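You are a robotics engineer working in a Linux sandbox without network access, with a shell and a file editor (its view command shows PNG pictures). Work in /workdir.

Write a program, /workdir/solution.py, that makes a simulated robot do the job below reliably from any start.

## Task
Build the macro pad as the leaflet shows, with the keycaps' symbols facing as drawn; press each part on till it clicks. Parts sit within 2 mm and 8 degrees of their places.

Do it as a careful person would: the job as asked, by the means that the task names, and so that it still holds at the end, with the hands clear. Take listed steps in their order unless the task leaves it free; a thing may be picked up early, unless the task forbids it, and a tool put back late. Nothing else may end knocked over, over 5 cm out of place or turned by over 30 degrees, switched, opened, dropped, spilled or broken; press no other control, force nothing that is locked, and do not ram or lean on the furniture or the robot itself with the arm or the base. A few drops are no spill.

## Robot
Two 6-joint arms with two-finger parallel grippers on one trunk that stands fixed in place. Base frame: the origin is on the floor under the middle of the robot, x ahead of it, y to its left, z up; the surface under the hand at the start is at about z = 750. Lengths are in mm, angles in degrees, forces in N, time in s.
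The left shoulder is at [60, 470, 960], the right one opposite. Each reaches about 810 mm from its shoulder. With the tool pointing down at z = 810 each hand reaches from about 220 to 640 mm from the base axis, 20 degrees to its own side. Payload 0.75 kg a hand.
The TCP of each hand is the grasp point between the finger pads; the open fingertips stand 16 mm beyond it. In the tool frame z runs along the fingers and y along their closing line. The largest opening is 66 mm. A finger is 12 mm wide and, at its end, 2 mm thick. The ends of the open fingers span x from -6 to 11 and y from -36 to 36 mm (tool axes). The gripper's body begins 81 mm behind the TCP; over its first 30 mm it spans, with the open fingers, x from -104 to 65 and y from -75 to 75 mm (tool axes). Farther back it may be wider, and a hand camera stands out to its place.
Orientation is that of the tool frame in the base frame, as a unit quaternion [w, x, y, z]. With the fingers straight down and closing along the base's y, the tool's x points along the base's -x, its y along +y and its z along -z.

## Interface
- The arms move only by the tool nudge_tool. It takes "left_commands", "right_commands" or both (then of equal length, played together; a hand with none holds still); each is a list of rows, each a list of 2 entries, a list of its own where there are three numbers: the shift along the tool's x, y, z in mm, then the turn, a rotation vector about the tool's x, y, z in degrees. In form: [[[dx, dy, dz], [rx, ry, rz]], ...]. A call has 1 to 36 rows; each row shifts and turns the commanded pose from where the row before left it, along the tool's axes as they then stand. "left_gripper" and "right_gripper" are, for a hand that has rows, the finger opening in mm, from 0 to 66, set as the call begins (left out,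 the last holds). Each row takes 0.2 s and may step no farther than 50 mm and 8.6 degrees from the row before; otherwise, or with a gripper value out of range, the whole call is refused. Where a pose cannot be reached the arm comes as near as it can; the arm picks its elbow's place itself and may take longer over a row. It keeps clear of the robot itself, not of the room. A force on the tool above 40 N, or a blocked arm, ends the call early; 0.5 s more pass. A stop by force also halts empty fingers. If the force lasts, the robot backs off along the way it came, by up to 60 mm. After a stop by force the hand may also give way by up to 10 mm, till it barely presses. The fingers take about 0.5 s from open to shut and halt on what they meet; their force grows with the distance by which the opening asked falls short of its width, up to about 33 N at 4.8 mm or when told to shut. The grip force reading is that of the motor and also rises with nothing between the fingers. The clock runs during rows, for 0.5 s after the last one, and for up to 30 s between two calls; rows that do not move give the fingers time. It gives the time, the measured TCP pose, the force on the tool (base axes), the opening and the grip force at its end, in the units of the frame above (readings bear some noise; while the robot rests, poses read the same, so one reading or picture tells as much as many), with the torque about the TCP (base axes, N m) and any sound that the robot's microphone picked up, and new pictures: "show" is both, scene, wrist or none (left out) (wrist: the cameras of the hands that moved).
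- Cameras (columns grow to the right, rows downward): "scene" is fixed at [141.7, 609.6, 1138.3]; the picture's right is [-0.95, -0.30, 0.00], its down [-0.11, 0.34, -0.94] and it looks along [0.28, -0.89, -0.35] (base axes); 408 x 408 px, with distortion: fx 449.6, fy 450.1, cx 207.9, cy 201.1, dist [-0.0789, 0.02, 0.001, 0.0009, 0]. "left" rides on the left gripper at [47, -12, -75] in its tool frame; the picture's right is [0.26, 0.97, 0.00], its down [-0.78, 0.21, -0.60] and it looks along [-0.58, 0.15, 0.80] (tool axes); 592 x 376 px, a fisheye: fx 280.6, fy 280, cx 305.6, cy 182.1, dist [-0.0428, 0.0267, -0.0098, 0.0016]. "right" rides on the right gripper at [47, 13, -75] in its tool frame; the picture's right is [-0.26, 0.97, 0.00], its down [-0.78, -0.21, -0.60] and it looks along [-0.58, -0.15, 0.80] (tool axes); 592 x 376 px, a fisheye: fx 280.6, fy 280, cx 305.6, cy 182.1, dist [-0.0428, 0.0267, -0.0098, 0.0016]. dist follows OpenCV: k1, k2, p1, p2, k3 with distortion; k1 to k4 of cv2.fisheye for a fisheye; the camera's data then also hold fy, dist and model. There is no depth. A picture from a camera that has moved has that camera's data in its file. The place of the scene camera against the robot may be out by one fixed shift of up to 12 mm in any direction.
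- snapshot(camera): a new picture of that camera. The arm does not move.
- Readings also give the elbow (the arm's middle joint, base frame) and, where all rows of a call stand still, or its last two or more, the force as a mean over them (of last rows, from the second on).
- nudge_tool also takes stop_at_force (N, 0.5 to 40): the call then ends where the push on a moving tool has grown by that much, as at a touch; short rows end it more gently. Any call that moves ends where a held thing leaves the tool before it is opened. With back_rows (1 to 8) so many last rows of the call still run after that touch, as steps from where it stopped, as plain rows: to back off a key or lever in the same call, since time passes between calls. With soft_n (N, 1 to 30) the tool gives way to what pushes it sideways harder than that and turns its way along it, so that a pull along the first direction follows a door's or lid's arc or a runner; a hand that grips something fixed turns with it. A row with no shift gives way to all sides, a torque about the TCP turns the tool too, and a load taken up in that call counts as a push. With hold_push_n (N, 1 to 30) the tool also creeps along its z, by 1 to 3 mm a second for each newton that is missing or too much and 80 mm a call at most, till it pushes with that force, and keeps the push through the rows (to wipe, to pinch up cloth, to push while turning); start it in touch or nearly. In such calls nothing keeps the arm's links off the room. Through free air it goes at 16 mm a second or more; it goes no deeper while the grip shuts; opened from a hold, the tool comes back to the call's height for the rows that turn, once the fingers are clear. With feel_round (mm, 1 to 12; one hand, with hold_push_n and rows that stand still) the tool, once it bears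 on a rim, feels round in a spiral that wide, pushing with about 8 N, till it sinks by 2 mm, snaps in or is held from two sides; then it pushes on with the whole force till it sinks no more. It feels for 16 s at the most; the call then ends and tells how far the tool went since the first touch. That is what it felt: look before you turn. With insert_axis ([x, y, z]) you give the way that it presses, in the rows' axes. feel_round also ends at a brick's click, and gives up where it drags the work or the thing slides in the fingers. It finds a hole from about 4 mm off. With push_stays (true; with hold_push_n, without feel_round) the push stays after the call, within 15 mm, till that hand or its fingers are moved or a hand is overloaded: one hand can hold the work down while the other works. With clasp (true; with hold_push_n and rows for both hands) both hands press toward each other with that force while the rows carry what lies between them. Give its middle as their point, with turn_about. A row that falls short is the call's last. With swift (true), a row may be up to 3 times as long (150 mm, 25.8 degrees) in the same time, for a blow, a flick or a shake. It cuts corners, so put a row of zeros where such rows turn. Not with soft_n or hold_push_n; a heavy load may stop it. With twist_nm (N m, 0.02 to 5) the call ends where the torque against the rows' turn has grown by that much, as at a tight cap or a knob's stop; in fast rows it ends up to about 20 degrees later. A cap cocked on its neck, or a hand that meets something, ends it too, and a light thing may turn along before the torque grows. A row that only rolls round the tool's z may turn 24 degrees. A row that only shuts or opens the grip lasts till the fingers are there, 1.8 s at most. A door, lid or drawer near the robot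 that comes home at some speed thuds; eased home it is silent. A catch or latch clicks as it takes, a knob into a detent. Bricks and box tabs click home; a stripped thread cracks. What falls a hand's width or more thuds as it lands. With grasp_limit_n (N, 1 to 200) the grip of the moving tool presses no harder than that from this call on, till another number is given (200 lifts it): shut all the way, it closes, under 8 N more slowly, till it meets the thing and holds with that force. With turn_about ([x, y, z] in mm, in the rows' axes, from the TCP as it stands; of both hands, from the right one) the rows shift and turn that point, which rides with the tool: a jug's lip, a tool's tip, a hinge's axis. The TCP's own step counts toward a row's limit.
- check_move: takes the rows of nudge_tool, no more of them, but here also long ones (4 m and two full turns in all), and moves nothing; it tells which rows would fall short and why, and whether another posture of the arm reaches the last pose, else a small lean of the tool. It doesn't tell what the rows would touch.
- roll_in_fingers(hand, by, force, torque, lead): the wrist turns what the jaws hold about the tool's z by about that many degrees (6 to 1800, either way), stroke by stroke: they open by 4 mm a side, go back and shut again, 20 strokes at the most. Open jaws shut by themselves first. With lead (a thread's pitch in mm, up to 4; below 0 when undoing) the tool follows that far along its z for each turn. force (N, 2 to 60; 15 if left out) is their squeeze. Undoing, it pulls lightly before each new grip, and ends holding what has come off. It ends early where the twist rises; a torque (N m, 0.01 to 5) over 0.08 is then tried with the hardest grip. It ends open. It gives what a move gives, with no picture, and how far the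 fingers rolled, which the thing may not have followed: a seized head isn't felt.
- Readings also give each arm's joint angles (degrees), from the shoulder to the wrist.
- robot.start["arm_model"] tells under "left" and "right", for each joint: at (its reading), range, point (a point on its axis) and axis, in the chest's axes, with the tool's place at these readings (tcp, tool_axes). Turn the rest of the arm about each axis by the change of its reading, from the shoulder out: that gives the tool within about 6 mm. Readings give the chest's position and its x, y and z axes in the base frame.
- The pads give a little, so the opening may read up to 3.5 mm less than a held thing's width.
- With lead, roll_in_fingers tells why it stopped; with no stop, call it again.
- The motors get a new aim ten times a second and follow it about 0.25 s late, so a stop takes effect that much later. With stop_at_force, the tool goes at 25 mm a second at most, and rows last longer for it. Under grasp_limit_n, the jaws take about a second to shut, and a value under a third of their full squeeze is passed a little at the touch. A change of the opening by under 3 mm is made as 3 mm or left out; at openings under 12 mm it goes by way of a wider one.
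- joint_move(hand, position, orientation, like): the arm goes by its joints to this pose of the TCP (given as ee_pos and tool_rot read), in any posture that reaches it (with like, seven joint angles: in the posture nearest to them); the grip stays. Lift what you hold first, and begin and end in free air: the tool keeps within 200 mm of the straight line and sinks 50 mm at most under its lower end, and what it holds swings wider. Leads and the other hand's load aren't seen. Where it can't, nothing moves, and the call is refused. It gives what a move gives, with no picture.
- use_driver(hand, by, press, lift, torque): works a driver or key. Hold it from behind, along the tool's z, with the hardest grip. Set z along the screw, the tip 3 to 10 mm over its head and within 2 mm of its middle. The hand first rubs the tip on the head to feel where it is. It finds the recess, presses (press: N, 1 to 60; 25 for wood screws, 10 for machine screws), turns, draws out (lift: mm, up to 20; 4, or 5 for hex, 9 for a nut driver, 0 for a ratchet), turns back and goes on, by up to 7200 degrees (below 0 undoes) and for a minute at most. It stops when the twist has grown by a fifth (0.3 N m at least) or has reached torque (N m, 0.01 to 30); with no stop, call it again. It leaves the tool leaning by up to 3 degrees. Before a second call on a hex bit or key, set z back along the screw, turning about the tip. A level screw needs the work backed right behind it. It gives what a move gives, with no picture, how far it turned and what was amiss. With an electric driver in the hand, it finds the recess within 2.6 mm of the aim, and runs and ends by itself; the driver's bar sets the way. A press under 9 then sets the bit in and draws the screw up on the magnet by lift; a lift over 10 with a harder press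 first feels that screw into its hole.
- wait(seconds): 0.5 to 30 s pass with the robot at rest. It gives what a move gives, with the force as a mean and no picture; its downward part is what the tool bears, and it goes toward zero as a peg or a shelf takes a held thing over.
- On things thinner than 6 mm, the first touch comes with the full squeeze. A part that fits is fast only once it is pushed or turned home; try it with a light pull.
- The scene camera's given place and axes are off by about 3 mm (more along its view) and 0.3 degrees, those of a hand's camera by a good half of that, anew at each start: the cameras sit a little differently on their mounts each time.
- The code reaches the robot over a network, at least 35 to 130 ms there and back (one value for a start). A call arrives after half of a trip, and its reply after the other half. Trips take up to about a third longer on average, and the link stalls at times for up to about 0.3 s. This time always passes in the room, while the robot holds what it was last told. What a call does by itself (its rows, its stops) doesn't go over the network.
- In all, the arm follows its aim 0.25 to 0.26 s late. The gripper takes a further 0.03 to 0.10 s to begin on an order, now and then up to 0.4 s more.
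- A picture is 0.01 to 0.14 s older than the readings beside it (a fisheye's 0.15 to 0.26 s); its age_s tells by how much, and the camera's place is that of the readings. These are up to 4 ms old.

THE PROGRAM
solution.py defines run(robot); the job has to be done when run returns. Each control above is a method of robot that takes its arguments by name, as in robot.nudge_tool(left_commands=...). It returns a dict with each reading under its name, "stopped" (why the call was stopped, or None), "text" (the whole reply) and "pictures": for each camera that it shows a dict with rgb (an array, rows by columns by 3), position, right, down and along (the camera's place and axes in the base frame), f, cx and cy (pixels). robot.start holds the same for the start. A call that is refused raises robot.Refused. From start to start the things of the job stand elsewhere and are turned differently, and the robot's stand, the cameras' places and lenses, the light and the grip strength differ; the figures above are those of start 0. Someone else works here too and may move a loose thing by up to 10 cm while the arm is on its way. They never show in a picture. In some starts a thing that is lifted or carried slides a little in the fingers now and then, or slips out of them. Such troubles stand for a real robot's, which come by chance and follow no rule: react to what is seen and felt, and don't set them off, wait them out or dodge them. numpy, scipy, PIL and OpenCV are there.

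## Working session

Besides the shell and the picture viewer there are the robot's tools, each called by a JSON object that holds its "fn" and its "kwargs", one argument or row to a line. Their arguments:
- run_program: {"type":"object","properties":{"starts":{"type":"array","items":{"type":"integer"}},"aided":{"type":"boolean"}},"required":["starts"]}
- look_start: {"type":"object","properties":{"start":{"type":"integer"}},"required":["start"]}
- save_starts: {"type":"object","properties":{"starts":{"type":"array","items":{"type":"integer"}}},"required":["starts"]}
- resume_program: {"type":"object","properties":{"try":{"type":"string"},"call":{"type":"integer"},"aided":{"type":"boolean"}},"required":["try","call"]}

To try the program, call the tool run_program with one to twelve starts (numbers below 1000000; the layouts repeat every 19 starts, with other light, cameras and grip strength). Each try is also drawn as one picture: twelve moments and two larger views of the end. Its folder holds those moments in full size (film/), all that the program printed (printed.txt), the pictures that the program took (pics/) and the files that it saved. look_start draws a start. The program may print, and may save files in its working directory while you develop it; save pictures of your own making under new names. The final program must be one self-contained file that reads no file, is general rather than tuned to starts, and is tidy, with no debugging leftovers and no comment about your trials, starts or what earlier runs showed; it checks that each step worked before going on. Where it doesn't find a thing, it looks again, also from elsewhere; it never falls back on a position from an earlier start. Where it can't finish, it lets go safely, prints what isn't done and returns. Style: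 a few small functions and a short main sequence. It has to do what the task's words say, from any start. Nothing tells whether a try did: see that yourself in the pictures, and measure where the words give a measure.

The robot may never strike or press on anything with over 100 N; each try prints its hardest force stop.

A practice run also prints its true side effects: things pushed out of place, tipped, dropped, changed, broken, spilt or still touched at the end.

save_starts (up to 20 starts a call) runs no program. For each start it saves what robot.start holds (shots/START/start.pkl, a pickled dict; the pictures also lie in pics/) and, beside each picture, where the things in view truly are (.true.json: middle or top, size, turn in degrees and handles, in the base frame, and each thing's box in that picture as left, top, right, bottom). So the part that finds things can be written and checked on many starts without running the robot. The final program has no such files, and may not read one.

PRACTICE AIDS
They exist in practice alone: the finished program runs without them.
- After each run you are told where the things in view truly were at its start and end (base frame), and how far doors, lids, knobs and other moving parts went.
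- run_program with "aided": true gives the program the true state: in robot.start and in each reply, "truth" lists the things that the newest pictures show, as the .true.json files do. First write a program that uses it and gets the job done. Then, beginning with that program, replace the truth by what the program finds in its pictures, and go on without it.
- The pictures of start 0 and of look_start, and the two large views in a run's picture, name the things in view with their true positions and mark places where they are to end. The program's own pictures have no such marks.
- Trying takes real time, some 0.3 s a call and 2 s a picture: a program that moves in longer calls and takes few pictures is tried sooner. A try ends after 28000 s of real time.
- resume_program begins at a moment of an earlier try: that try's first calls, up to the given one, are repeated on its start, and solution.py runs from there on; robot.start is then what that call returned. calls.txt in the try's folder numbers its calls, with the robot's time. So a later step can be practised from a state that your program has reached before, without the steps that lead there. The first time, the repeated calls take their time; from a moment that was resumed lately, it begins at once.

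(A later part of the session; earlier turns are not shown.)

{"fn": "run_program", "kwargs": {
  "starts": [0,6,7,8,11,16,18,19,25,26,27,37],
  "aided": true
}}

```text
start 0: the program ran to its end; ended at 353 s after 231 calls; force stops 0; side effects: none; picture: runs/035_start0/film.png
truly, at the start (base frame, mm): key switch middle [435.0, 125.0, 768.0], turned -90.0 degrees; key switch middle [435.0, 90.0, 768.0], turned -90.0 degrees; key switch middle [435.0, 55.0, 768.0], turned -90.0 degrees; key switch middle [435.0, 20.0, 768.0], turned -90.0 degrees; key switch middle [375.0, 125.0, 768.0], turned -90.0 degrees; key switch middle [375.0, 90.0, 768.0], turned -90.0 degrees; key switch middle [375.0, 55.0, 768.0], turned -90.0 degrees; key switch middle [375.0, 20.0, 768.0], turned -90.0 degrees; red keycap middle [387.0, -301.0, 764.0], turned -90.0 degrees; orange keycap middle [447.0, -203.0, 764.0], turned -90.0 degrees; yellow keycap middle [327.0, -252.0, 764.0], turned -90.0 degrees; green keycap middle [447.0, -301.0, 764.0], turned -90.0 degrees; teal keycap middle [447.0, -252.0, 764.0], turned -90.0 degrees; blue keycap middle [327.0, -203.0, 764.0], turned -90.0 degrees; purple keycap middle [387.0, -252.0, 764.0], turned -90.0 degrees; white keycap middle [387.0, -203.0, 764.0], turned -90.0 degrees
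truly, at the end (base frame, mm): key switch middle [398.0, 21.0, 766.0], turned -89.0 degrees; key switch middle [435.0, 90.0, 768.0], turned -90.0 degrees; key switch middle [435.0, 55.0, 768.0], turned -90.0 degrees; key switch middle [435.0, 20.0, 768.0], turned -90.0 degrees; key switch middle [375.0, 125.0, 768.0], turned -90.0 degrees; key switch middle [381.0, 76.0, 770.0], turned -122.0 degrees; key switch middle [342.0, 0.0, 765.0], turned -97.0 degrees; key switch middle [374.0, 20.0, 768.0], turned -87.0 degrees; red keycap middle [387.0, -301.0, 764.0], turned -90.0 degrees; orange keycap middle [447.0, -203.0, 764.0], turned -90.0 degrees; yellow keycap middle [327.0, -252.0, 764.0], turned -90.0 degrees; green keycap middle [447.0, -301.0, 764.0], turned -90.0 degrees; teal keycap middle [419.0, -196.0, 764.0], turned -87.0 degrees; blue keycap middle [336.0, -226.0, 764.0], turned -36.0 degrees; purple keycap middle [387.0, -252.0, 764.0], turned -90.0 degrees; white keycap middle [387.0, -203.0, 764.0], turned -90.0 degrees

start 6: the program ran to its end; ended at 401 s after 263 calls; force stops 0; side effects: none; picture: runs/035_start6/film.png
truly, at the start (base frame, mm): key switch middle [435.0, 76.0, 768.0], turned -90.0 degrees; key switch middle [435.0, 41.0, 768.0], turned -90.0 degrees; key switch middle [435.0, 6.0, 768.0], turned -90.0 degrees; key switch middle [435.0, -29.0, 768.0], turned -90.0 degrees; key switch middle [375.0, 76.0, 768.0], turned -90.0 degrees; key switch middle [375.0, 41.0, 768.0], turned -90.0 degrees; key switch middle [375.0, 6.0, 768.0], turned -90.0 degrees; key switch middle [375.0, -29.0, 768.0], turned -90.0 degrees; red keycap middle [387.0, -351.0, 764.0], turned -90.0 degrees; orange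 keycap middle [447.0, -253.0, 764.0], turned -90.0 degrees; yellow keycap middle [327.0, -302.0, 764.0], turned -90.0 degrees; green keycap middle [447.0, -351.0, 764.0], turned -90.0 degrees; teal keycap middle [447.0, -302.0, 764.0], turned -90.0 degrees; blue keycap middle [327.0, -253.0, 764.0], turned -90.0 degrees; purple keycap middle [387.0, -302.0, 764.0], turned -90.0 degrees; white keycap middle [387.0, -253.0, 764.0], turned -90.0 degrees
truly, at the end (base frame, mm): key switch middle [435.0, 75.0, 768.0], turned -90.0 degrees; key switch middle [435.0, 40.0, 768.0], turned -90.0 degrees; key switch middle [418.0, -55.0, 767.0], turned -102.0 degrees; key switch middle [435.0, -30.0, 768.0], turned -90.0 degrees; key switch middle [375.0, 75.0, 768.0], turned -90.0 degrees; key switch middle [398.0, 25.0, 765.0], turned -129.0 degrees; key switch middle [375.0, 5.0, 768.0], turned -89.0 degrees; key switch middle [378.0, -32.0, 769.0], turned 72.0 degrees; red keycap middle [368.0, -286.0, 764.0], turned 32.0 degrees; orange keycap middle [447.0, -253.0, 764.0], turned -90.0 degrees; yellow keycap middle [352.0, -257.0, 764.0], turned 119.0 degrees; green keycap middle [447.0, -351.0, 764.0], turned -90.0 degrees; teal keycap middle [447.0, -302.0, 764.0], turned -90.0 degrees; blue keycap middle [327.0, -253.0, 764.0], turned -90.0 degrees; purple keycap middle [387.0, -302.0, 764.0], turned -90.0 degrees; white keycap middle [387.0, -253.0, 764.0], turned -90.0 degrees

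start 7: the program ran to its end; ended at 323 s after 231 calls; force stops 0; side effects: none; picture: runs/035_start7/film.png
truly, at the start (base frame, mm): key switch middle [435.0, 226.0, 768.0], turned -90.0 degrees; key switch middle [435.0, 191.0, 768.0], turned -90.0 degrees; key switch middle [435.0, 156.0, 768.0], turned -90.0 degrees; key switch middle [435.0, 121.0, 768.0], turned -90.0 degrees; key switch middle [375.0, 226.0, 768.0], turned -90.0 degrees; key switch middle [375.0, 191.0, 768.0], turned -90.0 degrees; key switch middle [375.0, 156.0, 768.0], turned -90.0 degrees; key switch middle [375.0, 121.0, 768.0], turned -90.0 degrees; red keycap middle [387.0, -201.0, 764.0], turned -90.0 degrees; orange keycap middle [447.0, -103.0, 764.0], turned -90.0 degrees; yellow keycap middle [327.0, -152.0, 764.0], turned -90.0 degrees; green keycap middle [447.0, -201.0, 764.0], turned -90.0 degrees; teal keycap middle [447.0, -152.0, 764.0], turned -90.0 degrees; blue keycap middle [327.0, -103.0, 764.0], turned -90.0 degrees; purple keycap middle [387.0, -152.0, 764.0], turned -90.0 degrees; white keycap middle [387.0, -103.0, 764.0], turned -90.0 degrees
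truly, at the end (base frame, mm): key switch middle [438.0, 176.0, 771.0], turned -97.0 degrees; key switch middle [435.0, 191.0, 768.0], turned -90.0 degrees; key switch middle [436.0, 155.0, 768.0], turned -90.0 degrees; key switch middle [411.0, 98.0, 765.0], turned -86.0 degrees; key switch middle [375.0, 191.0, 768.0], turned -90.0 degrees; key switch middle [375.0, 156.0, 768.0], turned -90.0 degrees; key switch middle [375.0, 121.0, 768.0], turned -90.0 degrees; red keycap middle [388.0, -201.0, 764.0], turned -90.0 degrees; orange keycap middle [448.0, -103.0, 764.0], turned -90.0 degrees; yellow keycap middle [346.0, -136.0, 764.0], turned 104.0 degrees; green keycap middle [448.0, -201.0, 764.0], turned -90.0 degrees; teal keycap middle [448.0, -151.0, 764.0], turned -90.0 degrees; blue keycap middle [328.0, -103.0, 764.0], turned -90.0 degrees; purple keycap middle [365.0, -118.0, 764.0], turned -51.0 degrees; white keycap middle [388.0, -103.0, 764.0], turned -90.0 degrees; large knob middle [310.0, 216.0, 766.0], turned -90.0 degrees
Trouble: the display is not where it was (step 0)

start 8: the program crashed; ended at 174 s after 113 calls; force stops 0; side effects: none; picture: runs/035_start8/film.png
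truly, at the start (base frame, mm): key switch middle [435.0, 175.0, 768.0], turned -90.0 degrees; key switch middle [435.0, 140.0, 768.0], turned -90.0 degrees; key switch middle [435.0, 105.0, 768.0], turned -90.0 degrees; key switch middle [435.0, 70.0, 768.0], turned -90.0 degrees; key switch middle [375.0, 175.0, 768.0], turned -90.0 degrees; key switch middle [375.0, 140.0, 768.0], turned -90.0 degrees; key switch middle [375.0, 105.0, 768.0], turned -90.0 degrees; key switch middle [375.0, 70.0, 768.0], turned -90.0 degrees; red keycap middle [387.0, -251.0, 764.0], turned -90.0 degrees; orange keycap middle [447.0, -153.0, 764.0], turned -90.0 degrees; yellow keycap middle [327.0, -202.0, 764.0], turned -90.0 degrees; green keycap middle [447.0, -251.0, 764.0], turned -90.0 degrees; teal keycap middle [447.0, -202.0, 764.0], turned -90.0 degrees; blue keycap middle [327.0, -153.0, 764.0], turned -90.0 degrees; purple keycap middle [387.0, -202.0, 764.0], turned -90.0 degrees; white keycap middle [387.0, -153.0, 764.0], turned -90.0 degrees
truly, at the end (base frame, mm): key switch middle [435.0, 175.0, 768.0], turned -90.0 degrees; key switch middle [435.0, 140.0, 768.0], turned -90.0 degrees; key switch middle [435.0, 105.0, 768.0], turned -90.0 degrees; key switch middle [435.0, 70.0, 768.0], turned -90.0 degrees; key switch middle [375.0, 175.0, 768.0], turned -90.0 degrees; key switch middle [375.0, 140.0, 768.0], turned -90.0 degrees; key switch middle [375.0, 105.0, 768.0], turned -90.0 degrees; key switch middle [375.0, 70.0, 768.0], turned -90.0 degrees; red keycap middle [394.0, -180.0, 764.0], turned 97.0 degrees; orange keycap middle [447.0, -153.0, 764.0], turned -90.0 degrees; yellow keycap middle [327.0, -202.0, 764.0], turned -90.0 degrees;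 green keycap middle [447.0, -251.0, 764.0], turned -90.0 degrees; teal keycap middle [447.0, -202.0, 764.0], turned -90.0 degrees; blue keycap middle [327.0, -153.0, 764.0], turned -90.0 degrees; purple keycap middle [387.0, -202.0, 764.0], turned -90.0 degrees; white keycap middle [387.0, -153.0, 764.0], turned -90.0 degrees
Trouble: the rows must be a list of 1 to 36 entries (step 0)
Traceback (most recent call last):
  File "solution.py", line 1189, in _run
    hand = pick(kit, part, spot)
  File "solution.py", line 1091, in g
    r = f(*a, **k)
  File "solution.py", line 911, in pick
    close_in(kit, hand, part, slant, higher)
    ~~~~~~~~^^^^^^^^^^^^^^^^^^^^^^^^^^^^^^^^
  File "solution.py", line 898, in close_in
    hand.settle(TIP, goal, tolerance)
    ~~~~~~~~~~~^^^^^^^^^^^^^^^^^^^^^^
  File "solution.py", line 1091, in g
    r = f(*a, **k)
  File "solution.py", line 548, in settle
    self.shift(step)
    ~~~~~~~~~~^^^^^^
  File "solution.py", line 1091, in g
    r = f(*a, **k)
  File "solution.py", line 485, in shift
    play({self: self.path([shifted(self.aim, by)], stride)})
    ~~~~^^^^^^^^^^^^^^^^^^^^^^^^^^^^^^^^^^^^^^^^^^^^^^^^^^^^
  File "solution.py", line 1132, in play
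    reply = _play0(plans, opening, **k)
  File "solution.py", line 615, in play
    reply = hand.robot.nudge_tool(**options)
Refused: the rows must be a list of 1 to 36 entries

During handling of the above exception, another exception occurred:

Traceback (most recent call last):
  File "solution.py", line 1162, in run
    try: _run(robot)
         ~~~~^^^^^^^
  File "solution.py", line 1208, in _run
    for h in kit.hands: h.load = None; h.rise(kit.floor + CLEAR)
                                       ~~~~~~^^^^^^^^^^^^^^^^^^^
  File "solution.py", line 511, in rise
    play({self: self.path([taut, shifted(taut, 6 * UP), shifted(taut, short * UP)], 8)})
    ~~~~^^^^^^^^^^^^^^^^^^^^^^^^^^^^^^^^^^^^^^^^^^^^^^^^^^^^^^^^^^^^^^^^^^^^^^^^^^^^^^^^
  File "solution.py", line 1132, in play
    reply = _play0(plans, opening, **k)
  File "solution.py", line 615, in play
    reply = hand.robot.nudge_tool(**options)
Refused: the rows must be a list of 1 to 36 entries

start 11: the program ran to its end; ended at 383 s after 259 calls; force stops 0; side effects: none; picture: runs/035_start11/film.png
truly, at the start (base frame, mm): key switch middle [435.0, 125.0, 768.0], turned -90.0 degrees; key switch middle [435.0, 90.0, 768.0], turned -90.0 degrees; key switch middle [435.0, 55.0, 768.0], turned -90.0 degrees; key switch middle [435.0, 20.0, 768.0], turned -90.0 degrees; key switch middle [375.0, 125.0, 768.0], turned -90.0 degrees; key switch middle [375.0, 90.0, 768.0], turned -90.0 degrees; key switch middle [375.0, 55.0, 768.0], turned -90.0 degrees; key switch middle [375.0, 20.0, 768.0], turned -90.0 degrees; red keycap middle [387.0, -301.0, 764.0], turned -90.0 degrees; orange keycap middle [447.0, -203.0, 764.0], turned -90.0 degrees; yellow keycap middle [327.0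, -252.0, 764.0], turned -90.0 degrees; green keycap middle [447.0, -301.0, 764.0], turned -90.0 degrees; teal keycap middle [447.0, -252.0, 764.0], turned -90.0 degrees; blue keycap middle [327.0, -203.0, 764.0], turned -90.0 degrees; purple keycap middle [387.0, -252.0, 764.0], turned -90.0 degrees; white keycap middle [387.0, -203.0, 764.0], turned -90.0 degrees
truly, at the end (base frame, mm): key switch middle [431.0, 125.0, 770.0], turned -81.0 degrees; key switch middle [435.0, 90.0, 768.0], turned -90.0 degrees; key switch middle [415.0, 46.0, 766.0], turned -79.0 degrees; key switch middle [435.0, 20.0, 768.0], turned -90.0 degrees; key switch middle [375.0, 125.0, 768.0], turned -90.0 degrees; key switch middle [375.0, 90.0, 768.0], turned -90.0 degrees; key switch middle [375.0, 55.0, 768.0], turned -90.0 degrees; key switch middle [309.0, 79.0, 766.0], turned 180.0 degrees; red keycap middle [387.0, -301.0, 764.0], turned -90.0 degrees; orange keycap middle [447.0, -203.0, 764.0], turned -90.0 degrees; yellow keycap middle [327.0, -252.0, 764.0], turned -90.0 degrees; green keycap middle [447.0, -301.0, 764.0], turned -90.0 degrees; teal keycap middle [409.0, -210.0, 764.0], turned -105.0 degrees; blue keycap middle [332.0, -178.0, 764.0], turned -88.0 degrees; purple keycap middle [387.0, -252.0, 764.0], turned -90.0 degrees; white keycap middle [387.0, -203.0, 764.0], turned -90.0 degrees

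start 16: the program crashed; ended at 286 s after 181 calls; force stops 1, the hardest at 53 N; side effects: none; picture: runs/035_start16/film.png
truly, at the start (base frame, mm): key switch middle [435.0, 275.0, 768.0], turned -90.0 degrees; key switch middle [435.0, 240.0, 768.0], turned -90.0 degrees; key switch middle [435.0, 205.0, 768.0], turned -90.0 degrees; key switch middle [435.0, 170.0, 768.0], turned -90.0 degrees; key switch middle [375.0, 275.0, 768.0], turned -90.0 degrees; key switch middle [375.0, 240.0, 768.0], turned -90.0 degrees; key switch middle [375.0, 205.0, 768.0], turned -90.0 degrees; key switch middle [375.0, 170.0, 768.0], turned -90.0 degrees; red keycap middle [387.0, -151.0, 764.0], turned -90.0 degrees; orange keycap middle [447.0, -53.0, 764.0], turned -90.0 degrees; yellow keycap middle [327.0, -102.0, 764.0], turned -90.0 degrees; green keycap middle [447.0, -151.0, 764.0], turned -90.0 degrees; teal keycap middle [447.0, -102.0, 764.0], turned -90.0 degrees; blue keycap middle [327.0, -53.0, 764.0], turned -90.0 degrees; purple keycap middle [387.0, -102.0, 764.0], turned -90.0 degrees; white keycap middle [387.0, -53.0, 764.0], turned -90.0 degrees
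truly, at the end (base frame, mm): key switch middle [435.0, 275.0, 768.0], turned -90.0 degrees; key switch middle [435.0, 240.0, 768.0], turned -90.0 degrees; key switch middle [435.0, 205.0, 768.0], turned -90.0 degrees; key switch middle [400.0, 155.0, 766.0], turned -80.0 degrees; key switch middle [406.0, 224.0, 765.0], turned -66.0 degrees; key switch middle [375.0, 241.0, 768.0], turned -92.0 degrees; key switch middle [375.0, 205.0, 768.0], turned -86.0 degrees; key switch middle [375.0, 170.0, 768.0], turned -90.0 degrees; red keycap middle [413.0, -65.0, 764.0], turned -67.0 degrees; orange keycap middle [447.0, -53.0, 764.0], turned -90.0 degrees; yellow keycap middle [326.0, -104.0, 764.0], turned -92.0 degrees; green keycap middle [447.0, -151.0, 764.0], turned -90.0 degrees; teal keycap middle [447.0, -102.0, 764.0], turned -90.0 degrees; blue keycap middle [327.0, -53.0, 764.0], turned -90.0 degrees; purple keycap middle [339.0, -81.0, 764.0], turned -11.0 degrees; white keycap middle [387.0, -53.0, 764.0], turned -89.0 degrees
Trouble: the display is not where it was (step 0)
Trouble: the switch is not where it was (step 0)
Traceback (most recent call last):
  File "solution.py", line 1162, in run
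    try: _run(robot)
         ~~~~^^^^^^^
  File "solution.py", line 1211, in _run
    kit.visit(hand, hand.drawn_in(pose(apply(kit.pad.at, [x, y * hand.way, 115]), hand.slant()), EASY), 55); _shoot(kit, hand, 'survey')
    ~~~~~~~~~^^^^^^^^^^^^^^^^^^^^^^^^^^^^^^^^^^^^^^^^^^^^^^^^^^^^^^^^^^^^^^^^^^^^^^^^^^^^^^^^^^^^^^^^^^^^^^
  File "solution.py", line 669, in visit
    other.park(self.floor)
    ~~~~~~~~~~^^^^^^^^^^^^
  File "solution.py", line 529, in park
    self.travel(tool, floor)
    ~~~~~~~~~~~^^^^^^^^^^^^^
  File "solution.py", line 518, in travel
    self.rise(floor + CLEAR - 10)
    ~~~~~~~~~^^^^^^^^^^^^^^^^^^^^
  File "solution.py", line 511, in rise
    play({self: self.path([taut, shifted(taut, 6 * UP), shifted(taut, short * UP)], 8)})
    ~~~~^^^^^^^^^^^^^^^^^^^^^^^^^^^^^^^^^^^^^^^^^^^^^^^^^^^^^^^^^^^^^^^^^^^^^^^^^^^^^^^^
  File "solution.py", line 1132, in play
    reply = _play0(plans, opening, **k)
  File "solution.py", line 619, in play
    raise Trouble(f'a move was stopped ({reply["stopped"]})')
<run_path>.Trouble: a move was stopped (stopped in row 6 (left hand): the force on the tool passed its limit at 53 N (the readings are from after the stop); the commanded pose is now the measured one)

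start 18: the program ran to its end; ended at 392 s after 296 calls; force stops 0; side effects: none; picture: runs/035_start18/film.png
truly, at the start (base frame, mm): key switch middle [385.0, 175.0, 768.0], turned -90.0 degrees; key switch middle [385.0, 140.0, 768.0], turned -90.0 degrees; key switch middle [385.0, 105.0, 768.0], turned -90.0 degrees; key switch middle [385.0, 70.0, 768.0], turned -90.0 degrees; key switch middle [325.0, 175.0, 768.0], turned -90.0 degrees; key switch middle [325.0, 140.0, 768.0], turned -90.0 degrees; key switch middle [325.0, 105.0, 768.0], turned -90.0 degrees; key switch middle [325.0, 70.0, 768.0], turned -90.0 degrees; red keycap middle [337.0, -251.0, 764.0], turned -90.0 degrees; orange keycap middle [397.0, -153.0, 764.0], turned -90.0 degrees; yellow keycap middle [277.0, -202.0, 764.0], turned -90.0 degrees; green keycap middle [397.0, -251.0, 764.0], turned -90.0 degrees; teal keycap middle [397.0, -202.0, 764.0], turned -90.0 degrees; blue keycap middle [277.0, -153.0, 764.0], turned -90.0 degrees; purple keycap middle [337.0, -202.0, 764.0], turned -90.0 degrees; white keycap middle [337.0, -153.0, 764.0], turned -90.0 degrees
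truly, at the end (base frame, mm): key switch middle [385.0, 176.0, 768.0], turned -90.0 degrees; key switch middle [385.0, 141.0, 768.0], turned -90.0 degrees; key switch middle [385.0, 106.0, 768.0], turned -90.0 degrees; key switch middle [385.0, 71.0, 768.0], turned -90.0 degrees; key switch middle [303.0, 98.0, 765.0], turned -92.0 degrees; key switch middle [248.0, 68.0, 766.0], turned -17.0 degrees; key switch middle [341.0, 45.0, 765.0], turned 110.0 degrees; key switch middle [325.0, 71.0, 768.0], turned -90.0 degrees; red keycap middle [337.0, -250.0, 764.0], turned -90.0 degrees; orange keycap middle [374.0, -65.0, 782.0], turned -81.0 degrees; yellow keycap middle [277.0, -201.0, 764.0], turned -90.0 degrees; green keycap middle [396.0, -237.0, 764.0], turned 93.0 degrees; teal keycap middle [397.0, -201.0, 764.0], turned -90.0 degrees; blue keycap middle [277.0, -152.0, 764.0], turned -90.0 degrees; purple keycap middle [337.0, -201.0, 764.0], turned -90.0 degrees; white keycap middle [337.0, -152.0, 764.0], turned -90.0 degrees
Trouble: the large knob is not where it was (step 0)

start 19: the program ran to its end; ended at 336 s after 238 calls; force stops 0; side effects: none; picture: runs/035_start19/film.png
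truly, at the start (base frame, mm): key switch middle [435.0, 125.0, 768.0], turned -90.0 degrees; key switch middle [435.0, 90.0, 768.0], turned -90.0 degrees; key switch middle [435.0, 55.0, 768.0], turned -90.0 degrees; key switch middle [435.0, 20.0, 768.0], turned -90.0 degrees; key switch middle [375.0, 125.0, 768.0], turned -90.0 degrees; key switch middle [375.0, 90.0, 768.0], turned -90.0 degrees; key switch middle [375.0, 55.0, 768.0], turned -90.0 degrees; key switch middle [375.0, 20.0, 768.0], turned -90.0 degrees; red keycap middle [387.0, -301.0, 764.0], turned -90.0 degrees; orange keycap middle [447.0, -203.0, 764.0], turned -90.0 degrees; yellow keycap middle [327.0, -252.0, 764.0], turned -90.0 degrees; green keycap middle [447.0, -301.0, 764.0], turned -90.0 degrees; teal keycap middle [447.0, -252.0, 764.0], turned -90.0 degrees; blue keycap middle [327.0, -203.0, 764.0], turned -90.0 degrees; purple keycap middle [387.0, -252.0, 764.0], turned -90.0 degrees; white keycap middle [387.0, -203.0, 764.0], turned -90.0 degrees
truly, at the end (base frame, mm): key switch middle [435.0, 125.0, 768.0], turned -90.0 degrees; key switch middle [435.0, 90.0, 768.0], turned -90.0 degrees; key switch middle [435.0, 55.0, 768.0], turned -90.0 degrees; key switch middle [421.0, -89.0, 784.0], turned -127.0 degrees; key switch middle [375.0, 125.0, 768.0], turned -90.0 degrees; key switch middle [345.0, 17.0, 766.0], turned -130.0 degrees; key switch middle [375.0, 55.0, 768.0], turned -90.0 degrees; key switch middle [397.0, 25.0, 766.0], turned 84.0 degrees; red keycap middle [387.0, -301.0, 764.0], turned -90.0 degrees; orange keycap middle [447.0, -203.0, 764.0], turned -90.0 degrees; yellow keycap middle [327.0, -252.0, 764.0], turned -90.0 degrees; green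 keycap middle [446.0, -292.0, 764.0], turned 126.0 degrees; teal keycap middle [447.0, -252.0, 764.0], turned -90.0 degrees; blue keycap middle [347.0, -149.0, 782.0], turned -71.0 degrees; purple keycap middle [387.0, -252.0, 764.0], turned -90.0 degrees; white keycap middle [387.0, -203.0, 764.0], turned -90.0 degrees

start 25: the program ran to its end; ended at 374 s after 240 calls; force stops 0; side effects: none; picture: runs/035_start25/film.png
truly, at the start (base frame, mm): key switch middle [435.0, 76.0, 768.0], turned -90.0 degrees; key switch middle [435.0, 41.0, 768.0], turned -90.0 degrees; key switch middle [435.0, 6.0, 768.0], turned -90.0 degrees; key switch middle [435.0, -29.0, 768.0], turned -90.0 degrees; key switch middle [375.0, 76.0, 768.0], turned -90.0 degrees; key switch middle [375.0, 41.0, 768.0], turned -90.0 degrees; key switch middle [375.0, 6.0, 768.0], turned -90.0 degrees; key switch middle [375.0, -29.0, 768.0], turned -90.0 degrees; red keycap middle [387.0, -351.0, 764.0], turned -90.0 degrees; orange keycap middle [447.0, -253.0, 764.0], turned -90.0 degrees; yellow keycap middle [327.0, -302.0, 764.0], turned -90.0 degrees; green keycap middle [447.0, -351.0, 764.0], turned -90.0 degrees; teal keycap middle [447.0, -302.0, 764.0], turned -90.0 degrees; blue keycap middle [327.0, -253.0, 764.0], turned -90.0 degrees; purple keycap middle [387.0, -302.0, 764.0], turned -90.0 degrees; white keycap middle [387.0, -253.0, 764.0], turned -90.0 degrees
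truly, at the end (base frame, mm): key switch middle [435.0, 76.0, 768.0], turned -90.0 degrees; key switch middle [435.0, 41.0, 768.0], turned -90.0 degrees; key switch middle [435.0, 6.0, 768.0], turned -90.0 degrees; key switch middle [435.0, -29.0, 768.0], turned -90.0 degrees; key switch middle [408.0, 13.0, 765.0], turned 34.0 degrees; key switch middle [375.0, 41.0, 768.0], turned -90.0 degrees; key switch middle [410.0, -48.0, 765.0], turned -3.0 degrees; key switch middle [329.0, -116.0, 766.0], turned 32.0 degrees; red keycap middle [387.0, -351.0, 764.0], turned -90.0 degrees; orange keycap middle [447.0, -253.0, 764.0], turned -90.0 degrees; yellow keycap middle [327.0, -302.0, 764.0], turned -90.0 degrees; green keycap middle [447.0, -351.0, 764.0], turned -90.0 degrees; teal keycap middle [356.0, -224.0, 767.0], turned -2.0 degrees; blue keycap middle [330.0, -229.0, 764.0], turned -56.0 degrees; purple keycap middle [387.0, -302.0, 764.0], turned -90.0 degrees; white keycap middle [387.0, -253.0, 764.0], turned -90.0 degrees

start 26: the program ran to its end; ended at 351 s after 209 calls; force stops 0; side effects: none; picture: runs/035_start26/film.png
truly, at the start (base frame, mm): key switch middle [435.0, 225.0, 768.0], turned -90.0 degrees; key switch middle [435.0, 190.0, 768.0], turned -90.0 degrees; key switch middle [435.0, 155.0, 768.0], turned -90.0 degrees; key switch middle [435.0, 120.0, 768.0], turned -90.0 degrees; key switch middle [375.0, 225.0, 768.0], turned -90.0 degrees; key switch middle [375.0, 190.0, 768.0], turned -90.0 degrees; key switch middle [375.0, 155.0, 768.0], turned -90.0 degrees; key switch middle [375.0, 120.0, 768.0], turned -90.0 degrees; red keycap middle [387.0, -201.0, 764.0], turned -90.0 degrees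; orange keycap middle [447.0, -103.0, 764.0], turned -90.0 degrees; yellow keycap middle [327.0, -152.0, 764.0], turned -90.0 degrees; green keycap middle [447.0, -201.0, 764.0], turned -90.0 degrees; teal keycap middle [447.0, -152.0, 764.0], turned -90.0 degrees; blue keycap middle [327.0, -103.0, 764.0], turned -90.0 degrees; purple keycap middle [387.0, -152.0, 764.0], turned -90.0 degrees; white keycap middle [387.0, -103.0, 764.0], turned -90.0 degrees
truly, at the end (base frame, mm): key switch middle [435.0, 225.0, 768.0], turned -90.0 degrees; key switch middle [435.0, 190.0, 768.0], turned -90.0 degrees; key switch middle [499.0, 118.0, 757.0], turned 118.0 degrees; key switch middle [435.0, 120.0, 768.0], turned -90.0 degrees; key switch middle [329.0, 234.0, 766.0], turned -63.0 degrees; key switch middle [375.0, 190.0, 768.0], turned -90.0 degrees; key switch middle [380.0, 97.0, 766.0], turned 166.0 degrees; key switch middle [375.0, 120.0, 768.0], turned -90.0 degrees; red keycap middle [404.0, -96.0, 764.0], turned -79.0 degrees; orange keycap middle [447.0, -103.0, 764.0], turned -90.0 degrees; yellow keycap middle [327.0, -152.0, 764.0], turned -90.0 degrees; green keycap middle [447.0, -201.0, 764.0], turned -90.0 degrees; teal keycap middle [447.0, -152.0, 764.0], turned -90.0 degrees; blue keycap middle [327.0, -103.0, 764.0], turned -90.0 degrees; purple keycap middle [364.0, -142.0, 764.0], turned 52.0 degrees; white keycap middle [385.0, -103.0, 764.0], turned -85.0 degrees

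start 27: the program ran to its end; ended at 360 s after 232 calls; force stops 0; side effects: none; picture: runs/035_start27/film.png
truly, at the start (base frame, mm): key switch middle [435.0, 175.0, 768.0], turned -90.0 degrees; key switch middle [435.0, 140.0, 768.0], turned -90.0 degrees; key switch middle [435.0, 105.0, 768.0], turned -90.0 degrees; key switch middle [435.0, 70.0, 768.0], turned -90.0 degrees; key switch middle [375.0, 175.0, 768.0], turned -90.0 degrees; key switch middle [375.0, 140.0, 768.0], turned -90.0 degrees; key switch middle [375.0, 105.0, 768.0], turned -90.0 degrees; key switch middle [375.0, 70.0, 768.0], turned -90.0 degrees; red keycap middle [387.0, -251.0, 764.0], turned -90.0 degrees; orange keycap middle [447.0, -153.0, 764.0], turned -90.0 degrees; yellow keycap middle [327.0, -202.0, 764.0], turned -90.0 degrees; green keycap middle [447.0, -251.0, 764.0], turned -90.0 degrees; teal keycap middle [447.0, -202.0, 764.0], turned -90.0 degrees; blue keycap middle [327.0, -153.0, 764.0], turned -90.0 degrees; purple keycap middle [387.0, -202.0, 764.0], turned -90.0 degrees; white keycap middle [387.0, -153.0, 764.0], turned -90.0 degrees
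truly, at the end (base frame, mm): key switch middle [415.0, 116.0, 766.0], turned -79.0 degrees; key switch middle [392.0, 74.0, 766.0], turned -90.0 degrees; key switch middle [399.0, 43.0, 765.0], turned 100.0 degrees; key switch middle [436.0, 71.0, 768.0], turned -73.0 degrees; key switch middle [375.0, 175.0, 768.0], turned -90.0 degrees; key switch middle [375.0, 140.0, 768.0], turned -90.0 degrees; key switch middle [374.0, 105.0, 768.0], turned -84.0 degrees; key switch middle [374.0, 70.0, 768.0], turned -91.0 degrees; red keycap middle [387.0, -251.0, 764.0], turned -90.0 degrees; orange keycap middle [447.0, -153.0, 764.0], turned -90.0 degrees; yellow keycap middle [327.0, -202.0, 764.0], turned -90.0 degrees; green keycap middle [447.0, -251.0, 764.0], turned -90.0 degrees; teal keycap middle [454.0, -184.0, 764.0], turned -55.0 degrees; blue keycap middle [327.0, -153.0, 764.0], turned -90.0 degrees; purple keycap middle [359.0, -155.0, 764.0], turned -59.0 degrees; white keycap middle [387.0, -153.0, 764.0], turned -90.0 degrees

start 37: the program ran to its end; ended at 353 s after 317 calls; force stops 0; side effects: none; picture: runs/035_start37/film.png
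truly, at the start (base frame, mm): key switch middle [385.0, 175.0, 768.0], turned -90.0 degrees; key switch middle [385.0, 140.0, 768.0], turned -90.0 degrees; key switch middle [385.0, 105.0, 768.0], turned -90.0 degrees; key switch middle [385.0, 70.0, 768.0], turned -90.0 degrees; key switch middle [325.0, 175.0, 768.0], turned -90.0 degrees; key switch middle [325.0, 140.0, 768.0], turned -90.0 degrees; key switch middle [325.0, 105.0, 768.0], turned -90.0 degrees; key switch middle [325.0, 70.0, 768.0], turned -90.0 degrees; red keycap middle [337.0, -251.0, 764.0], turned -90.0 degrees; orange keycap middle [397.0, -153.0, 764.0], turned -90.0 degrees; yellow keycap middle [277.0, -202.0, 764.0], turned -90.0 degrees; green keycap middle [397.0, -251.0, 764.0], turned -90.0 degrees; teal keycap middle [397.0, -202.0, 764.0], turned -90.0 degrees; blue keycap middle [277.0, -153.0, 764.0], turned -90.0 degrees; purple keycap middle [337.0, -202.0, 764.0], turned -90.0 degrees; white keycap middle [337.0, -153.0, 764.0], turned -90.0 degrees
truly, at the end (base frame, mm): key switch middle [390.0, 135.0, 769.0], turned 123.0 degrees; key switch middle [385.0, 150.0, 770.0], turned -85.0 degrees; key switch middle [336.0, 47.0, 767.0], turned -81.0 degrees; key switch middle [385.0, 70.0, 768.0], turned -90.0 degrees; key switch middle [325.0, 175.0, 768.0], turned -90.0 degrees; key switch middle [325.0, 140.0, 768.0], turned -90.0 degrees; key switch middle [325.0, 105.0, 768.0], turned -90.0 degrees; key switch middle [325.0, 70.0, 768.0], turned -90.0 degrees; red keycap middle [337.0, -251.0, 764.0], turned -90.0 degrees; orange keycap middle [397.0, -153.0, 764.0], turned -90.0 degrees; yellow keycap middle [277.0, -202.0, 764.0], turned -90.0 degrees;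 green keycap middle [397.0, -251.0, 764.0], turned -90.0 degrees; teal keycap middle [397.0, -202.0, 764.0], turned -90.0 degrees; blue keycap middle [277.0, -153.0, 764.0], turned -90.0 degrees; purple keycap middle [337.0, -202.0, 764.0], turned -90.0 degrees; white keycap middle [337.0, -153.0, 764.0], turned -90.0 degrees
Trouble: the small knob is not where it was (step 0)
Trouble: the yellow keycap is not where it was (step 0)
Trouble: the white keycap is not where it was (step 0)
Trouble: the switch is not where it was (step 0)
```

```bash
cd /workdir; for s in 7 16 18 37; do echo "--- $s"; grep -B3 '^Trouble' runs/035_start$s/dev.txt | cut -c1-200; done; echo --- 8; grep -B12 '^Trouble' runs/035_start8/dev.txt | cut -c1-200; grep -h SURVEY runs/035_start{7,16,18,37}/dev.txt | cut -c1-700
```

```text
--- 7
SURVEY [('pad', 395, 10, -1), ('board', 374, 10, -1), ('green k', 444, -201, 0), ('red key', 384, -201, 0), ('blue ke', 325, -102, 0), ('switch', 436, 120, -1), ('switch', 377, 191, 0), ('switch', 377
===== 0 display [42.  23.5] c16 [(503, 'left'), (547, 'right')]
  look#7 c18 t=38 [0.7, 0.54] err [-2.9 -0.3 -2.3  0.9 -1.2 -3.2] display [297.   31.5 757.4] 0.1 tip [-2.7 -0.5 76.3]
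Trouble: the display is not where it was
--- 16
SURVEY [('pad', 392, 60, 0), ('board', 371, 60, 0), ('red key', 385, -151, 1), ('blue ke', 325, -54, 1), ('yellow ', 325, -103, 0), ('green k', 445, -150, 1), ('switch', 431, 205, 2), ('switch', 371, 
===== 0 display [42.  23.5] c42 [(467, 'left'), (584, 'right')]
  look#18 c44 t=90 [0.75, 0.41] err [ 0.7  1.3  2.  -1.8  2.5  4.4] display [293.9  79.3 755. ] 0.5 tip [ 0.1  2.5 74.8]
Trouble: the display is not where it was
--
   TEXT left hand out of reach, approached as far as the arm can: row 11 (row 11: the arm can't take that pose from this posture; short by 3.0 mm and 6.0 degrees)
  look#49 c177 t=277 [0.57, 0.87] err [-0.9  2.2  1.  -1.8  2.2  5. ] switch [430.9 238.3 756. ] 1.2 tip [-11.8 -59.7  73.6]
  look#50 c179 t=280 [0.69, 0.0] err [-1.   1.6  0.5 -1.6  1.6  4.9] switch [430.9 238.3 756. ] 1.2 tip [ 19.9 -88.3  57.4]
Trouble: the switch is not where it was
--- 18
===== 0 large knob [-29 -47] c38 [(500, 'left'), (513, 'left'), (554, 'right'), (560, 'right')]
  look#17 c40 t=77 [0.83, 0.97] err [-0.6  2.  -2.6  1.1 -2.7 -3.7] large knob [261.6 165.1 757. ] -6.0 tip [ 0.  -1.1 74.2]
  look#18 c42 t=80 [0.57, 0.18] err [-1.7  4.  -2.2  1.7 -1.4 -4. ] large knob [261.6 165.1 757. ] -6.0 tip [ 2.7 -1.7 23.4]
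Trouble: the large knob is not where it was
--- 37
  look#12 c76 t=99 [0.25, 0.93] err [ 0.4  3.5 -9.5  2.7  4.  -5.7] small knob [263.6 108.7 756.7] -5.8 tip [ 7.1 -3.  17.1]
     settle 25 [ 0.25 -0.45  1.53] lag [-9.3  5.1  0.3]
  look#13 c102 t=121 [0.19, 0.0] err [  0.4   3.5 -20.4   2.7   4.   -5.7] small knob [263.6 108.7 756.7] -5.8 tip [-0.1  1.2  1.8]
Trouble: the small knob is not where it was
===== 0 yellow keycap [ 6. 14.] c103 [(444, 'right')]
   TEXT right hand out of reach, approached as far as the arm can: row 2 (row 2: joint 6 at its end (1 is at the shoulder); short by 7.0 mm and 6.0 degrees)
  look#14 c106 t=128 [0.44, 0.0] err [ 0.3 -2.3  4.2  2.3  0.5 -6.9] yellow keycap [ 272.2 -201.9  756.7] -2.8 tip [  0.9 289.  103.4]
Trouble: the yellow keycap is not where it was
===== 0 white keycap [-37.   -5.1] c106 [(402, 'right')]
  look#15 c108 t=130 [0.71, 0.0] err [-2.3  3.9  7.3  2.7  1.7 -4.9] white keycap [ 333.5 -153.6  756.7] -2.1 tip [  1.3 285.9 124.2]
Trouble: the white keycap is not where it was
--
  look#33 c255 t=286 [0.3, 0.54] err [  -0.5    1.5 -186.8    0.6   -2.3   -3.9] switch [326.4 140.  757.7] -0.2 tip [ 1.9 -3.4 10.6]
     settle 44 [-2.45  2.79 -2.1 ] lag [ -8.7  -4.7 -41.5]
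  look#34 c300 t=323 [0.33, 0.2] err [  -0.5    1.5 -244.2    0.6   -2.3   -3.9] switch [326.4 140.  757.7] -0.2 tip [ 2.3 -3.7 12.6]
Trouble: the switch is not where it was
--- 8
     settle 4 [-0.29 -0.67  0.36] lag [-0.2 -2.3  1.2]
  look#16 c81 t=111 [0.8, 0.83] err [-0.3  3.9  0.6  2.4  2.  -1. ] red keycap [ 384.2 -248.7  757.3] -1.8 tip [0.2 1.7 2.2]
  GRIP right 16.4 15.0 moved [-0.6  0.6  0.4] None tip [-0.03  1.65  2.23] red keycap [386.0, -251.0, 764.0] yaw -90.0 tilt 0
  shot 17 high red keycap [0.91] None None lag [ 0. -2.  5.  0. -1. -0.] roll -90 [33.8, 16.4, 0.0, 108.3, 36.4, 42.3, 97.7]
DROP red keycap [ 388. -153.  833.] [ 395.11 -177.56  763.3 ] {'name': 'red keycap', 'centre': [394.0, -180.0, 764.0], 'size': [18.0, 18.0, 12.0], 'yaw': 97.0, 'tilt': 180, 'foot_top_z': [758.0, 769.0
  shot 18 over red keycap [0.91] [ 395.11 -177.56  763.3 ] {'name': 'red keycap', 'centre': [394.0, -180.0, 764.0], 'size': [18.0, 18.0, 12.0], 'yaw': 97.0, 'tilt': 180, 'foot_top_z': [758.0, 769.0]} 
  shot 19 turned red keycap [0.92] [ 395.11 -177.56  763.3 ] {'name': 'red keycap', 'centre': [394.0, -180.0, 764.0], 'size': [18.0, 18.0, 12.0], 'yaw': 97.0, 'tilt': 180, 'foot_top_z': [758.0, 769.0]
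  shot 20 low red keycap [0.82] [ 395.11 -177.56  763.3 ] {'name': 'red keycap', 'centre': [394.0, -180.0, 764.0], 'size': [18.0, 18.0, 12.0], 'yaw': 97.0, 'tilt': 180, 'foot_top_z': [758.0, 769.0]} l
===== 0 orange keycap [ 6. 33.] c94 [(495, 'right')]
   TEXT right hand out of reach, approached as far as the arm can: row 14 (row 14: the arm can't take that pose from this posture; short by 1.0 mm and 3.0 degrees)
  look#21 c96 t=142 [0.88, 0.98] err [-0.   1.3 -4.8  0.7  2.2 -0.8] orange keycap [ 445.6 -151.2  757.3] -1.5 tip [-19.7  -7.9  70.3]
  look#22 c98 t=145 [0.67, 0.98] err [ 1.5  0.8 -6.5 -0.5  1.  -1.5] orange keycap [ 445.8 -147.1  757.3] -1.0 tip [20.4 19.5 56.5]
Trouble: the rows must be a list of 1 to 36 entries
SURVEY [('pad', 395, 10, -1), ('board', 374, 10, -1), ('green k', 444, -201, 0), ('red key', 384, -201, 0), ('blue ke', 325, -102, 0), ('switch', 436, 120, -1), ('switch', 377, 191, 0), ('switch', 377, 226, 1), ('teal ke', 445, -152, 0), ('switch', 377, 156, -1), ('switch', 436, 155, -1), ('yellow ', 324, -151, -1), ('white k', 385, -103, 0), ('switch', 376, 121, 0), ('purple ', 385, -152, -1), ('small k', 312, 161, 2), ('large k', 313, 216, 2), ('switch', 437, 225, 0), ('orange ', 445, -103, 0), ('switch', 437, 189, 0), ('display', 297, 31, 0)] floor 757.4 [array([ 0.3, -0.3,  2.1,  1.6, -2. ,  1.6]), array([ 0. , -2.4, -3.7,  1.5, -0.5, -3.1])] MISSING []
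SURVEY [('pad', 392, 60, 0), ('board', 371, 60, 0), ('red key', 385, -151, 1), ('blue ke', 325, -54, 1), ('yellow ', 325, -103, 0), ('green k', 445, -150, 1), ('switch', 431, 205, 2), ('switch', 371, 275, 1), ('switch', 431, 171, 0), ('switch', 371, 170, 0), ('orange ', 445, -53, 1), ('purple ', 385, -102, 2), ('switch', 371, 205, 0), ('switch', 371, 240, 2), ('switch', 431, 241, 1), ('switch', 431, 276, 1), ('white k', 385, -53, 2), ('small k', 306, 209, 4), ('large k', 306, 264, 3), ('teal ke', 445, -102, 0), ('display', 294, 79, 0)] floor 755.0 [array([-0.2, -1. , -1.7,  0.8,  0.7, -0.3]), array([ 0.1,  1.1,  1.6, -1.9,  2.3,  4.2])] MISSING []
SURVEY [('pad', 344, -41, -1), ('board', 323, -40, -1), ('red key', 333, -252, -3), ('yellow ', 274, -202, -1), ('switch', 326, 105, -2), ('switch', 385, 104, -2), ('switch', 386, 174, -2), ('blue ke', 274, -153, 3), ('switch', 325, 70, -1), ('switch', 385, 69, -2), ('switch', 327, 175, -2), ('purple ', 334, -202, -2), ('orange ', 394, -154, -2), ('switch', 326, 140, -2), ('switch', 386, 139, -2), ('small k', 261, 110, -6), ('white k', 334, -154, -2), ('large k', 261, 165, -6), ('green k', 393, -252, -1), ('teal ke', 394, -203, -3), ('display', 246, -19, -2)] floor 757.0 [array([ 1. ,  0.1,  3.9,  2.5,  0.7, -6.8]), array([-0.8,  0.2, -3.2,  0.7, -2.3, -3.6])] MISSING []
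SURVEY [('pad', 343, -40, -1), ('board', 323, -41, -1), ('red key', 332, -252, -3), ('green k', 392, -253, -2), ('switch', 325, 70, -3), ('blue ke', 273, -153, -1), ('teal ke', 393, -204, -1), ('purple ', 333, -203, -2), ('yellow ', 272, -202, -3), ('switch', 386, 104, -2), ('switch', 385, 69, -2), ('switch', 327, 175, -1), ('switch', 326, 105, -2), ('switch', 326, 140, -4), ('switch', 387, 174, -1), ('large k', 262, 166, -6), ('switch', 386, 139, -2), ('small k', 261, 110, -7), ('white k', 333, -154, -2), ('orange ', 394, -154, -2), ('display', 246, -19, 0)] floor 756.7 [array([ 0.3, -2.3,  4.2,  2.3,  0.5, -6.9]), array([ 0.3, -0. , -3.7,  0.5, -2.2, -3.6])] MISSING []
```

```bash
cd /workdir && grep -h -E 'TEXT' runs/035_*/dev.txt | cut -c1-170 | sed 's/row [0-9]*//g; s/by [0-9.]* mm.*//' | sort | uniq -c; for s in 8 16 37; do echo "-- $s"; grep -E -A0 'shot|TEXT|=====' runs/035_start$s/dev.txt | sed 's/{.*}//' | cut -c1-190 | head -24; done; sed -n '/^===== 0 small/,/^Trouble/p' runs/035_start37/dev.txt | cut -c1-190
```

```text
      1    TEXT left hand out of reach, approached as far as the arm can:  (: the arm can't take that pose from this posture; short 
      1    TEXT left hand out of reach, approached as far as the arm can:  (: the arm would meet the other arm; short 
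      1    TEXT right hand out of reach, approached as far as the arm can:  (: joint 6 at its end (1 is at the shoulder); short 
      1    TEXT right hand out of reach, approached as far as the arm can:  (: the arm can't take that pose from this posture; short 
      1    TEXT right hand out of reach, approached as far as the arm can:  (: the arm is stretched; short 
      2    TEXT right hand out of reach, approached as far as the arm can:  (: the arm would meet the robot's body; short 
-- 8
===== 0 display [42.  23.5] c22 [(513, 'right'), (535, 'left')]
--
  shot 12 high display [0.97] None None lag [-0. -0.  7.  1. -0. -0.] roll -122 [57.5, 21.4, 0.0, 100.0, 26.4, 34.7, 126.8]
--
===== 0 red keycap [ 6.  52.1] c56 [(509, 'right')]
--
  shot 17 high red keycap [0.91] None None lag [ 0. -2.  5.  0. -1. -0.] roll -90 [33.8, 16.4, 0.0, 108.3, 36.4, 42.3, 97.7]
--
  shot 18 over red keycap [0.91] [ 395.11 -177.56  763.3 ]  lag [ 0. -3. -5. -0.  0. -0.] roll -81 [30.7, 19.1, 0.0, 112.4, 42.8, 37.6, 86.8]
  shot 19 turned red keycap [0.92] [ 395.11 -177.56  763.3 ]  lag [ 1. -0. -2. -0.  0. -0.] roll 124 [26.1, 30.7, 0.0, 95.1, 39.1, 66.6, -122.5]
  shot 20 low red keycap [0.82] [ 395.11 -177.56  763.3 ]  lag [-1. -2. -5. -0.  0. -0.] roll 127 [26.1, 37.4, 0.0, 95.1, 41.5, 61.4, -127.6]
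===== 0 orange keycap [ 6. 33.] c94 [(495, 'right')]
   TEXT right hand out of reach, approached as far as the arm can: row 14 (row 14: the arm can't take that pose from this posture; short by 1.0 mm and 3.0 degrees)
-- 16
===== 0 display [42.  23.5] c42 [(467, 'left'), (584, 'right')]
--
===== 0 purple keycap [-37.  14.] c44 [(528, 'right')]
--
  shot 22 high purple keycap [0.84] None None lag [-0.  1.  6.  1. -1. -0.] roll -112 [45.0, 25.6, 0.0, 93.1, 29.5, 44.3, 116.1]
--
  shot 23 over purple keycap [0.71] [335.31 -80.69 761.05]  lag [-0. -0.  5.  0. -1.  0.] roll -104 [46.9, 23.7, 0.0, 106.6, 36.8, 33.4, 108.3]
  shot 24 turned purple keycap [0.8] [335.31 -80.69 761.05]  lag [ 2. -2.  4.  0. -1. -0.] roll 96 [45.7, 22.3, 0.0, 112.6, 57.9, 27.8, -89.9]
  shot 25 low purple keycap [0.76] [335.31 -80.69 761.05]  lag [-0. -4. -8. -1.  0. -0.] roll 105 [45.7, 28.2, 0.0, 113.2, 72.6, 24.5, -106.1]
===== 0 red keycap [ 6.  52.1] c82 [(584, 'right')]
--
  shot 29 high red keycap [0.91] None None lag [ 5.  1. 11.  1. -1. -0.] roll -118 [45.7, 32.5, 0.0, 82.1, 27.1, 47.7, 120.1]
--
  shot 30 over red keycap [0.91] [409.25 -64.64 761.05]  lag [-0. -2. -3. -0. -0. -0.] roll -108 [41.6, 32.4, 0.0, 89.1, 32.5, 42.3, 109.7]
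  shot 31 turned red keycap [0.96] [409.25 -64.64 761.05]  lag [ 1.  0. -3. -0. -0.  0.] roll -35 [49.5, 43.6, 0.0, 63.1, -0.3, 73.8, 34.7]
  shot 32 low red keycap [0.96] [409.25 -64.64 761.05]  lag [ 1. -4. -7. -1.  0.  0.] roll -35 [49.5, 47.8, 0.0, 64.3, -0.3, 68.0, 34.5]
===== 0 switch [-37.   52.1] c105 [(388, 'left')]
--
  shot 38 high switch [0.89] None None lag [ 1. -1.  6. -0. -0.  0.] roll 74 [24.2, 9.3, 0.0, 119.5, 37.2, 45.9, 84.1]
--
  shot 39 over switch [0.86] [402.31 221.31 762.05]  lag [ 2. -2. -1. -0. -0. -0.] roll 76 [24.3, 18.9, 0.0, 113.8, 39.6, 42.4, 80.8]
  shot 40 turned switch [0.8] [402.31 221.31 762.05]  lag [-0. -1. -2.  0.  1. -0.] roll 138 [37.4, 23.1, 0.0, 100.8, -3.4, 55.6, 137.6]
  shot 41 low switch [0.77] [402.31 221.31 762.05]  lag [-2.  1. -5.  0.  0. -0.] roll 138 [36.9, 29.1, 0.0, 100.8, -3.4, 49.6, 137.4]
===== 0 switch [-37.   52.1] c146 [(418, 'left')]
-- 37
===== 0 small knob [ 22 -47] c16 [(502, 'right'), (509, 'right'), (525, 'left'), (541, 'left')]
--
   TEXT right hand out of reach, approached as far as the arm can: row 2 (row 2: the arm would meet the robot's body; short by 5.0 mm and 1.0 degrees)
   TEXT right hand out of reach, approached as far as the arm can: row 2 (row 2: the arm would meet the robot's body; short by 3.0 mm and 0.0 degrees)
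--
===== 0 yellow keycap [ 6. 14.] c103 [(444, 'right')]
   TEXT right hand out of reach, approached as far as the arm can: row 2 (row 2: joint 6 at its end (1 is at the shoulder); short by 7.0 mm and 6.0 degrees)
--
===== 0 white keycap [-37.   -5.1] c106 [(402, 'right')]
--
===== 0 switch [-37.  14.] c108 [(462, 'left')]
--
  shot 19 high switch [0.79] None None lag [ 2. -2. 10. -1. -1.  0.] roll 102 [36.6, 19.5, 0.0, 103.7, 36.0, 44.6, 107.7]
--
  shot 20 over switch [0.72] [386.65 134.37 767.72]  lag [ 0.  3. -5.  0.  0.  0.] roll 95 [36.0, 22.1, 0.0, 106.8, 40.8, 39.2, 100.3]
  shot 21 turned switch [0.68] [386.65 134.37 767.72]  lag [-0.  0. -2.  0.  0. -0.] roll 128 [57.8, 43.1, 0.0, 71.4, -29.6, 87.2, 127.6]
  shot 22 low switch [0.74] [386.65 134.37 767.72]  lag [-2.  1. -4.  0. -0. -0.] roll 133 [58.4, 46.9, 0.0, 74.1, -31.5, 81.2, 133.0]
===== 0 switch [-37.  33.] c132 [(447, 'left')]
--
  shot 26 high switch [0.83] None None lag [ 3. -2. 11. -1. -1.  0.] roll 117 [48.7, 22.0, 0.0, 99.8, 31.6, 40.4, 122.1]
--
  shot 27 over switch [0.88] [332.48  46.44 765.72]  lag [-2.  1. -5.  0.  0.  0.] roll 113 [49.5, 25.7, 0.0, 100.8, 35.8, 34.7, 117.4]
  shot 28 turned switch [0.8] [332.48  46.44 765.72]  lag [-1.  0. -1.  2.  0. -0.] roll 147 [60.2, 49.4, 0.0, 53.9, -7.8, 92.3, 146.8]
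   TEXT left hand out of reach, approached as far as the arm can: row 1 (row 1: the arm would meet the other arm; short by 10.0 mm and 0.0 degrees)
===== 0 small knob [ 22 -47] c16 [(502, 'right'), (509, 'right'), (525, 'left'), (541, 'left')]
  look#7 c20 t=48 [0.58, 0.98] err [-1.5  4.7  6.7  2.6  2.6 -5.3] small knob [261.  110.3 756.7] -6.7 tip [-1.4  3.3 76.8]
  look#8 c22 t=51 [0.7, 0.84] err [ 0.4  3.5  6.8  2.7  4.  -5.7] small knob [260.8 111.2 756.7] -6.7 tip [ 5.7  0.6 22.1]
   TEXT right hand out of reach, approached as far as the arm can: row 2 (row 2: the arm would meet the robot's body; short by 5.0 mm and 1.0 degrees)
   TEXT right hand out of reach, approached as far as the arm can: row 2 (row 2: the arm would meet the robot's body; short by 3.0 mm and 0.0 degrees)
     settle 24 [ 0.05 -0.2   0.15] lag [-7.6  5.1 -3.4]
  look#9 c47 t=72 [0.31, 0.95] err [ 0.4  3.5 -9.5  2.7  4.  -5.7] small knob [262.7 109.6 756.7] -6.9 tip [-1.5  2.9  4.1]
     settle 15 [ 0.33 -0.09 -0.35] lag [-10.3   4.2  -5.7]
  look#10 c63 t=85 [0.28, 0.95] err [ 0.4  3.5 -9.5  2.7  4.  -5.7] small knob [262.9 109.  756.7] -6.1 tip [-0.2  1.6  4.4]
     settle 8 [ 0.29 -0.17 -0.47] lag [-8.1  2.7 -8.1]
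  look#11 c72 t=93 [0.35, 0.94] err [ 0.4  3.5 -9.5  2.7  4.  -5.7] small knob [263.  109.  756.7] -6.1 tip [0.1 1.1 4.5]
  look#12 c76 t=99 [0.25, 0.93] err [ 0.4  3.5 -9.5  2.7  4.  -5.7] small knob [263.6 108.7 756.7] -5.8 tip [ 7.1 -3.  17.1]
     settle 25 [ 0.25 -0.45  1.53] lag [-9.3  5.1  0.3]
  look#13 c102 t=121 [0.19, 0.0] err [  0.4   3.5 -20.4   2.7   4.   -5.7] small knob [263.6 108.7 756.7] -5.8 tip [-0.1  1.2  1.8]
Trouble: the small knob is not where it was
```

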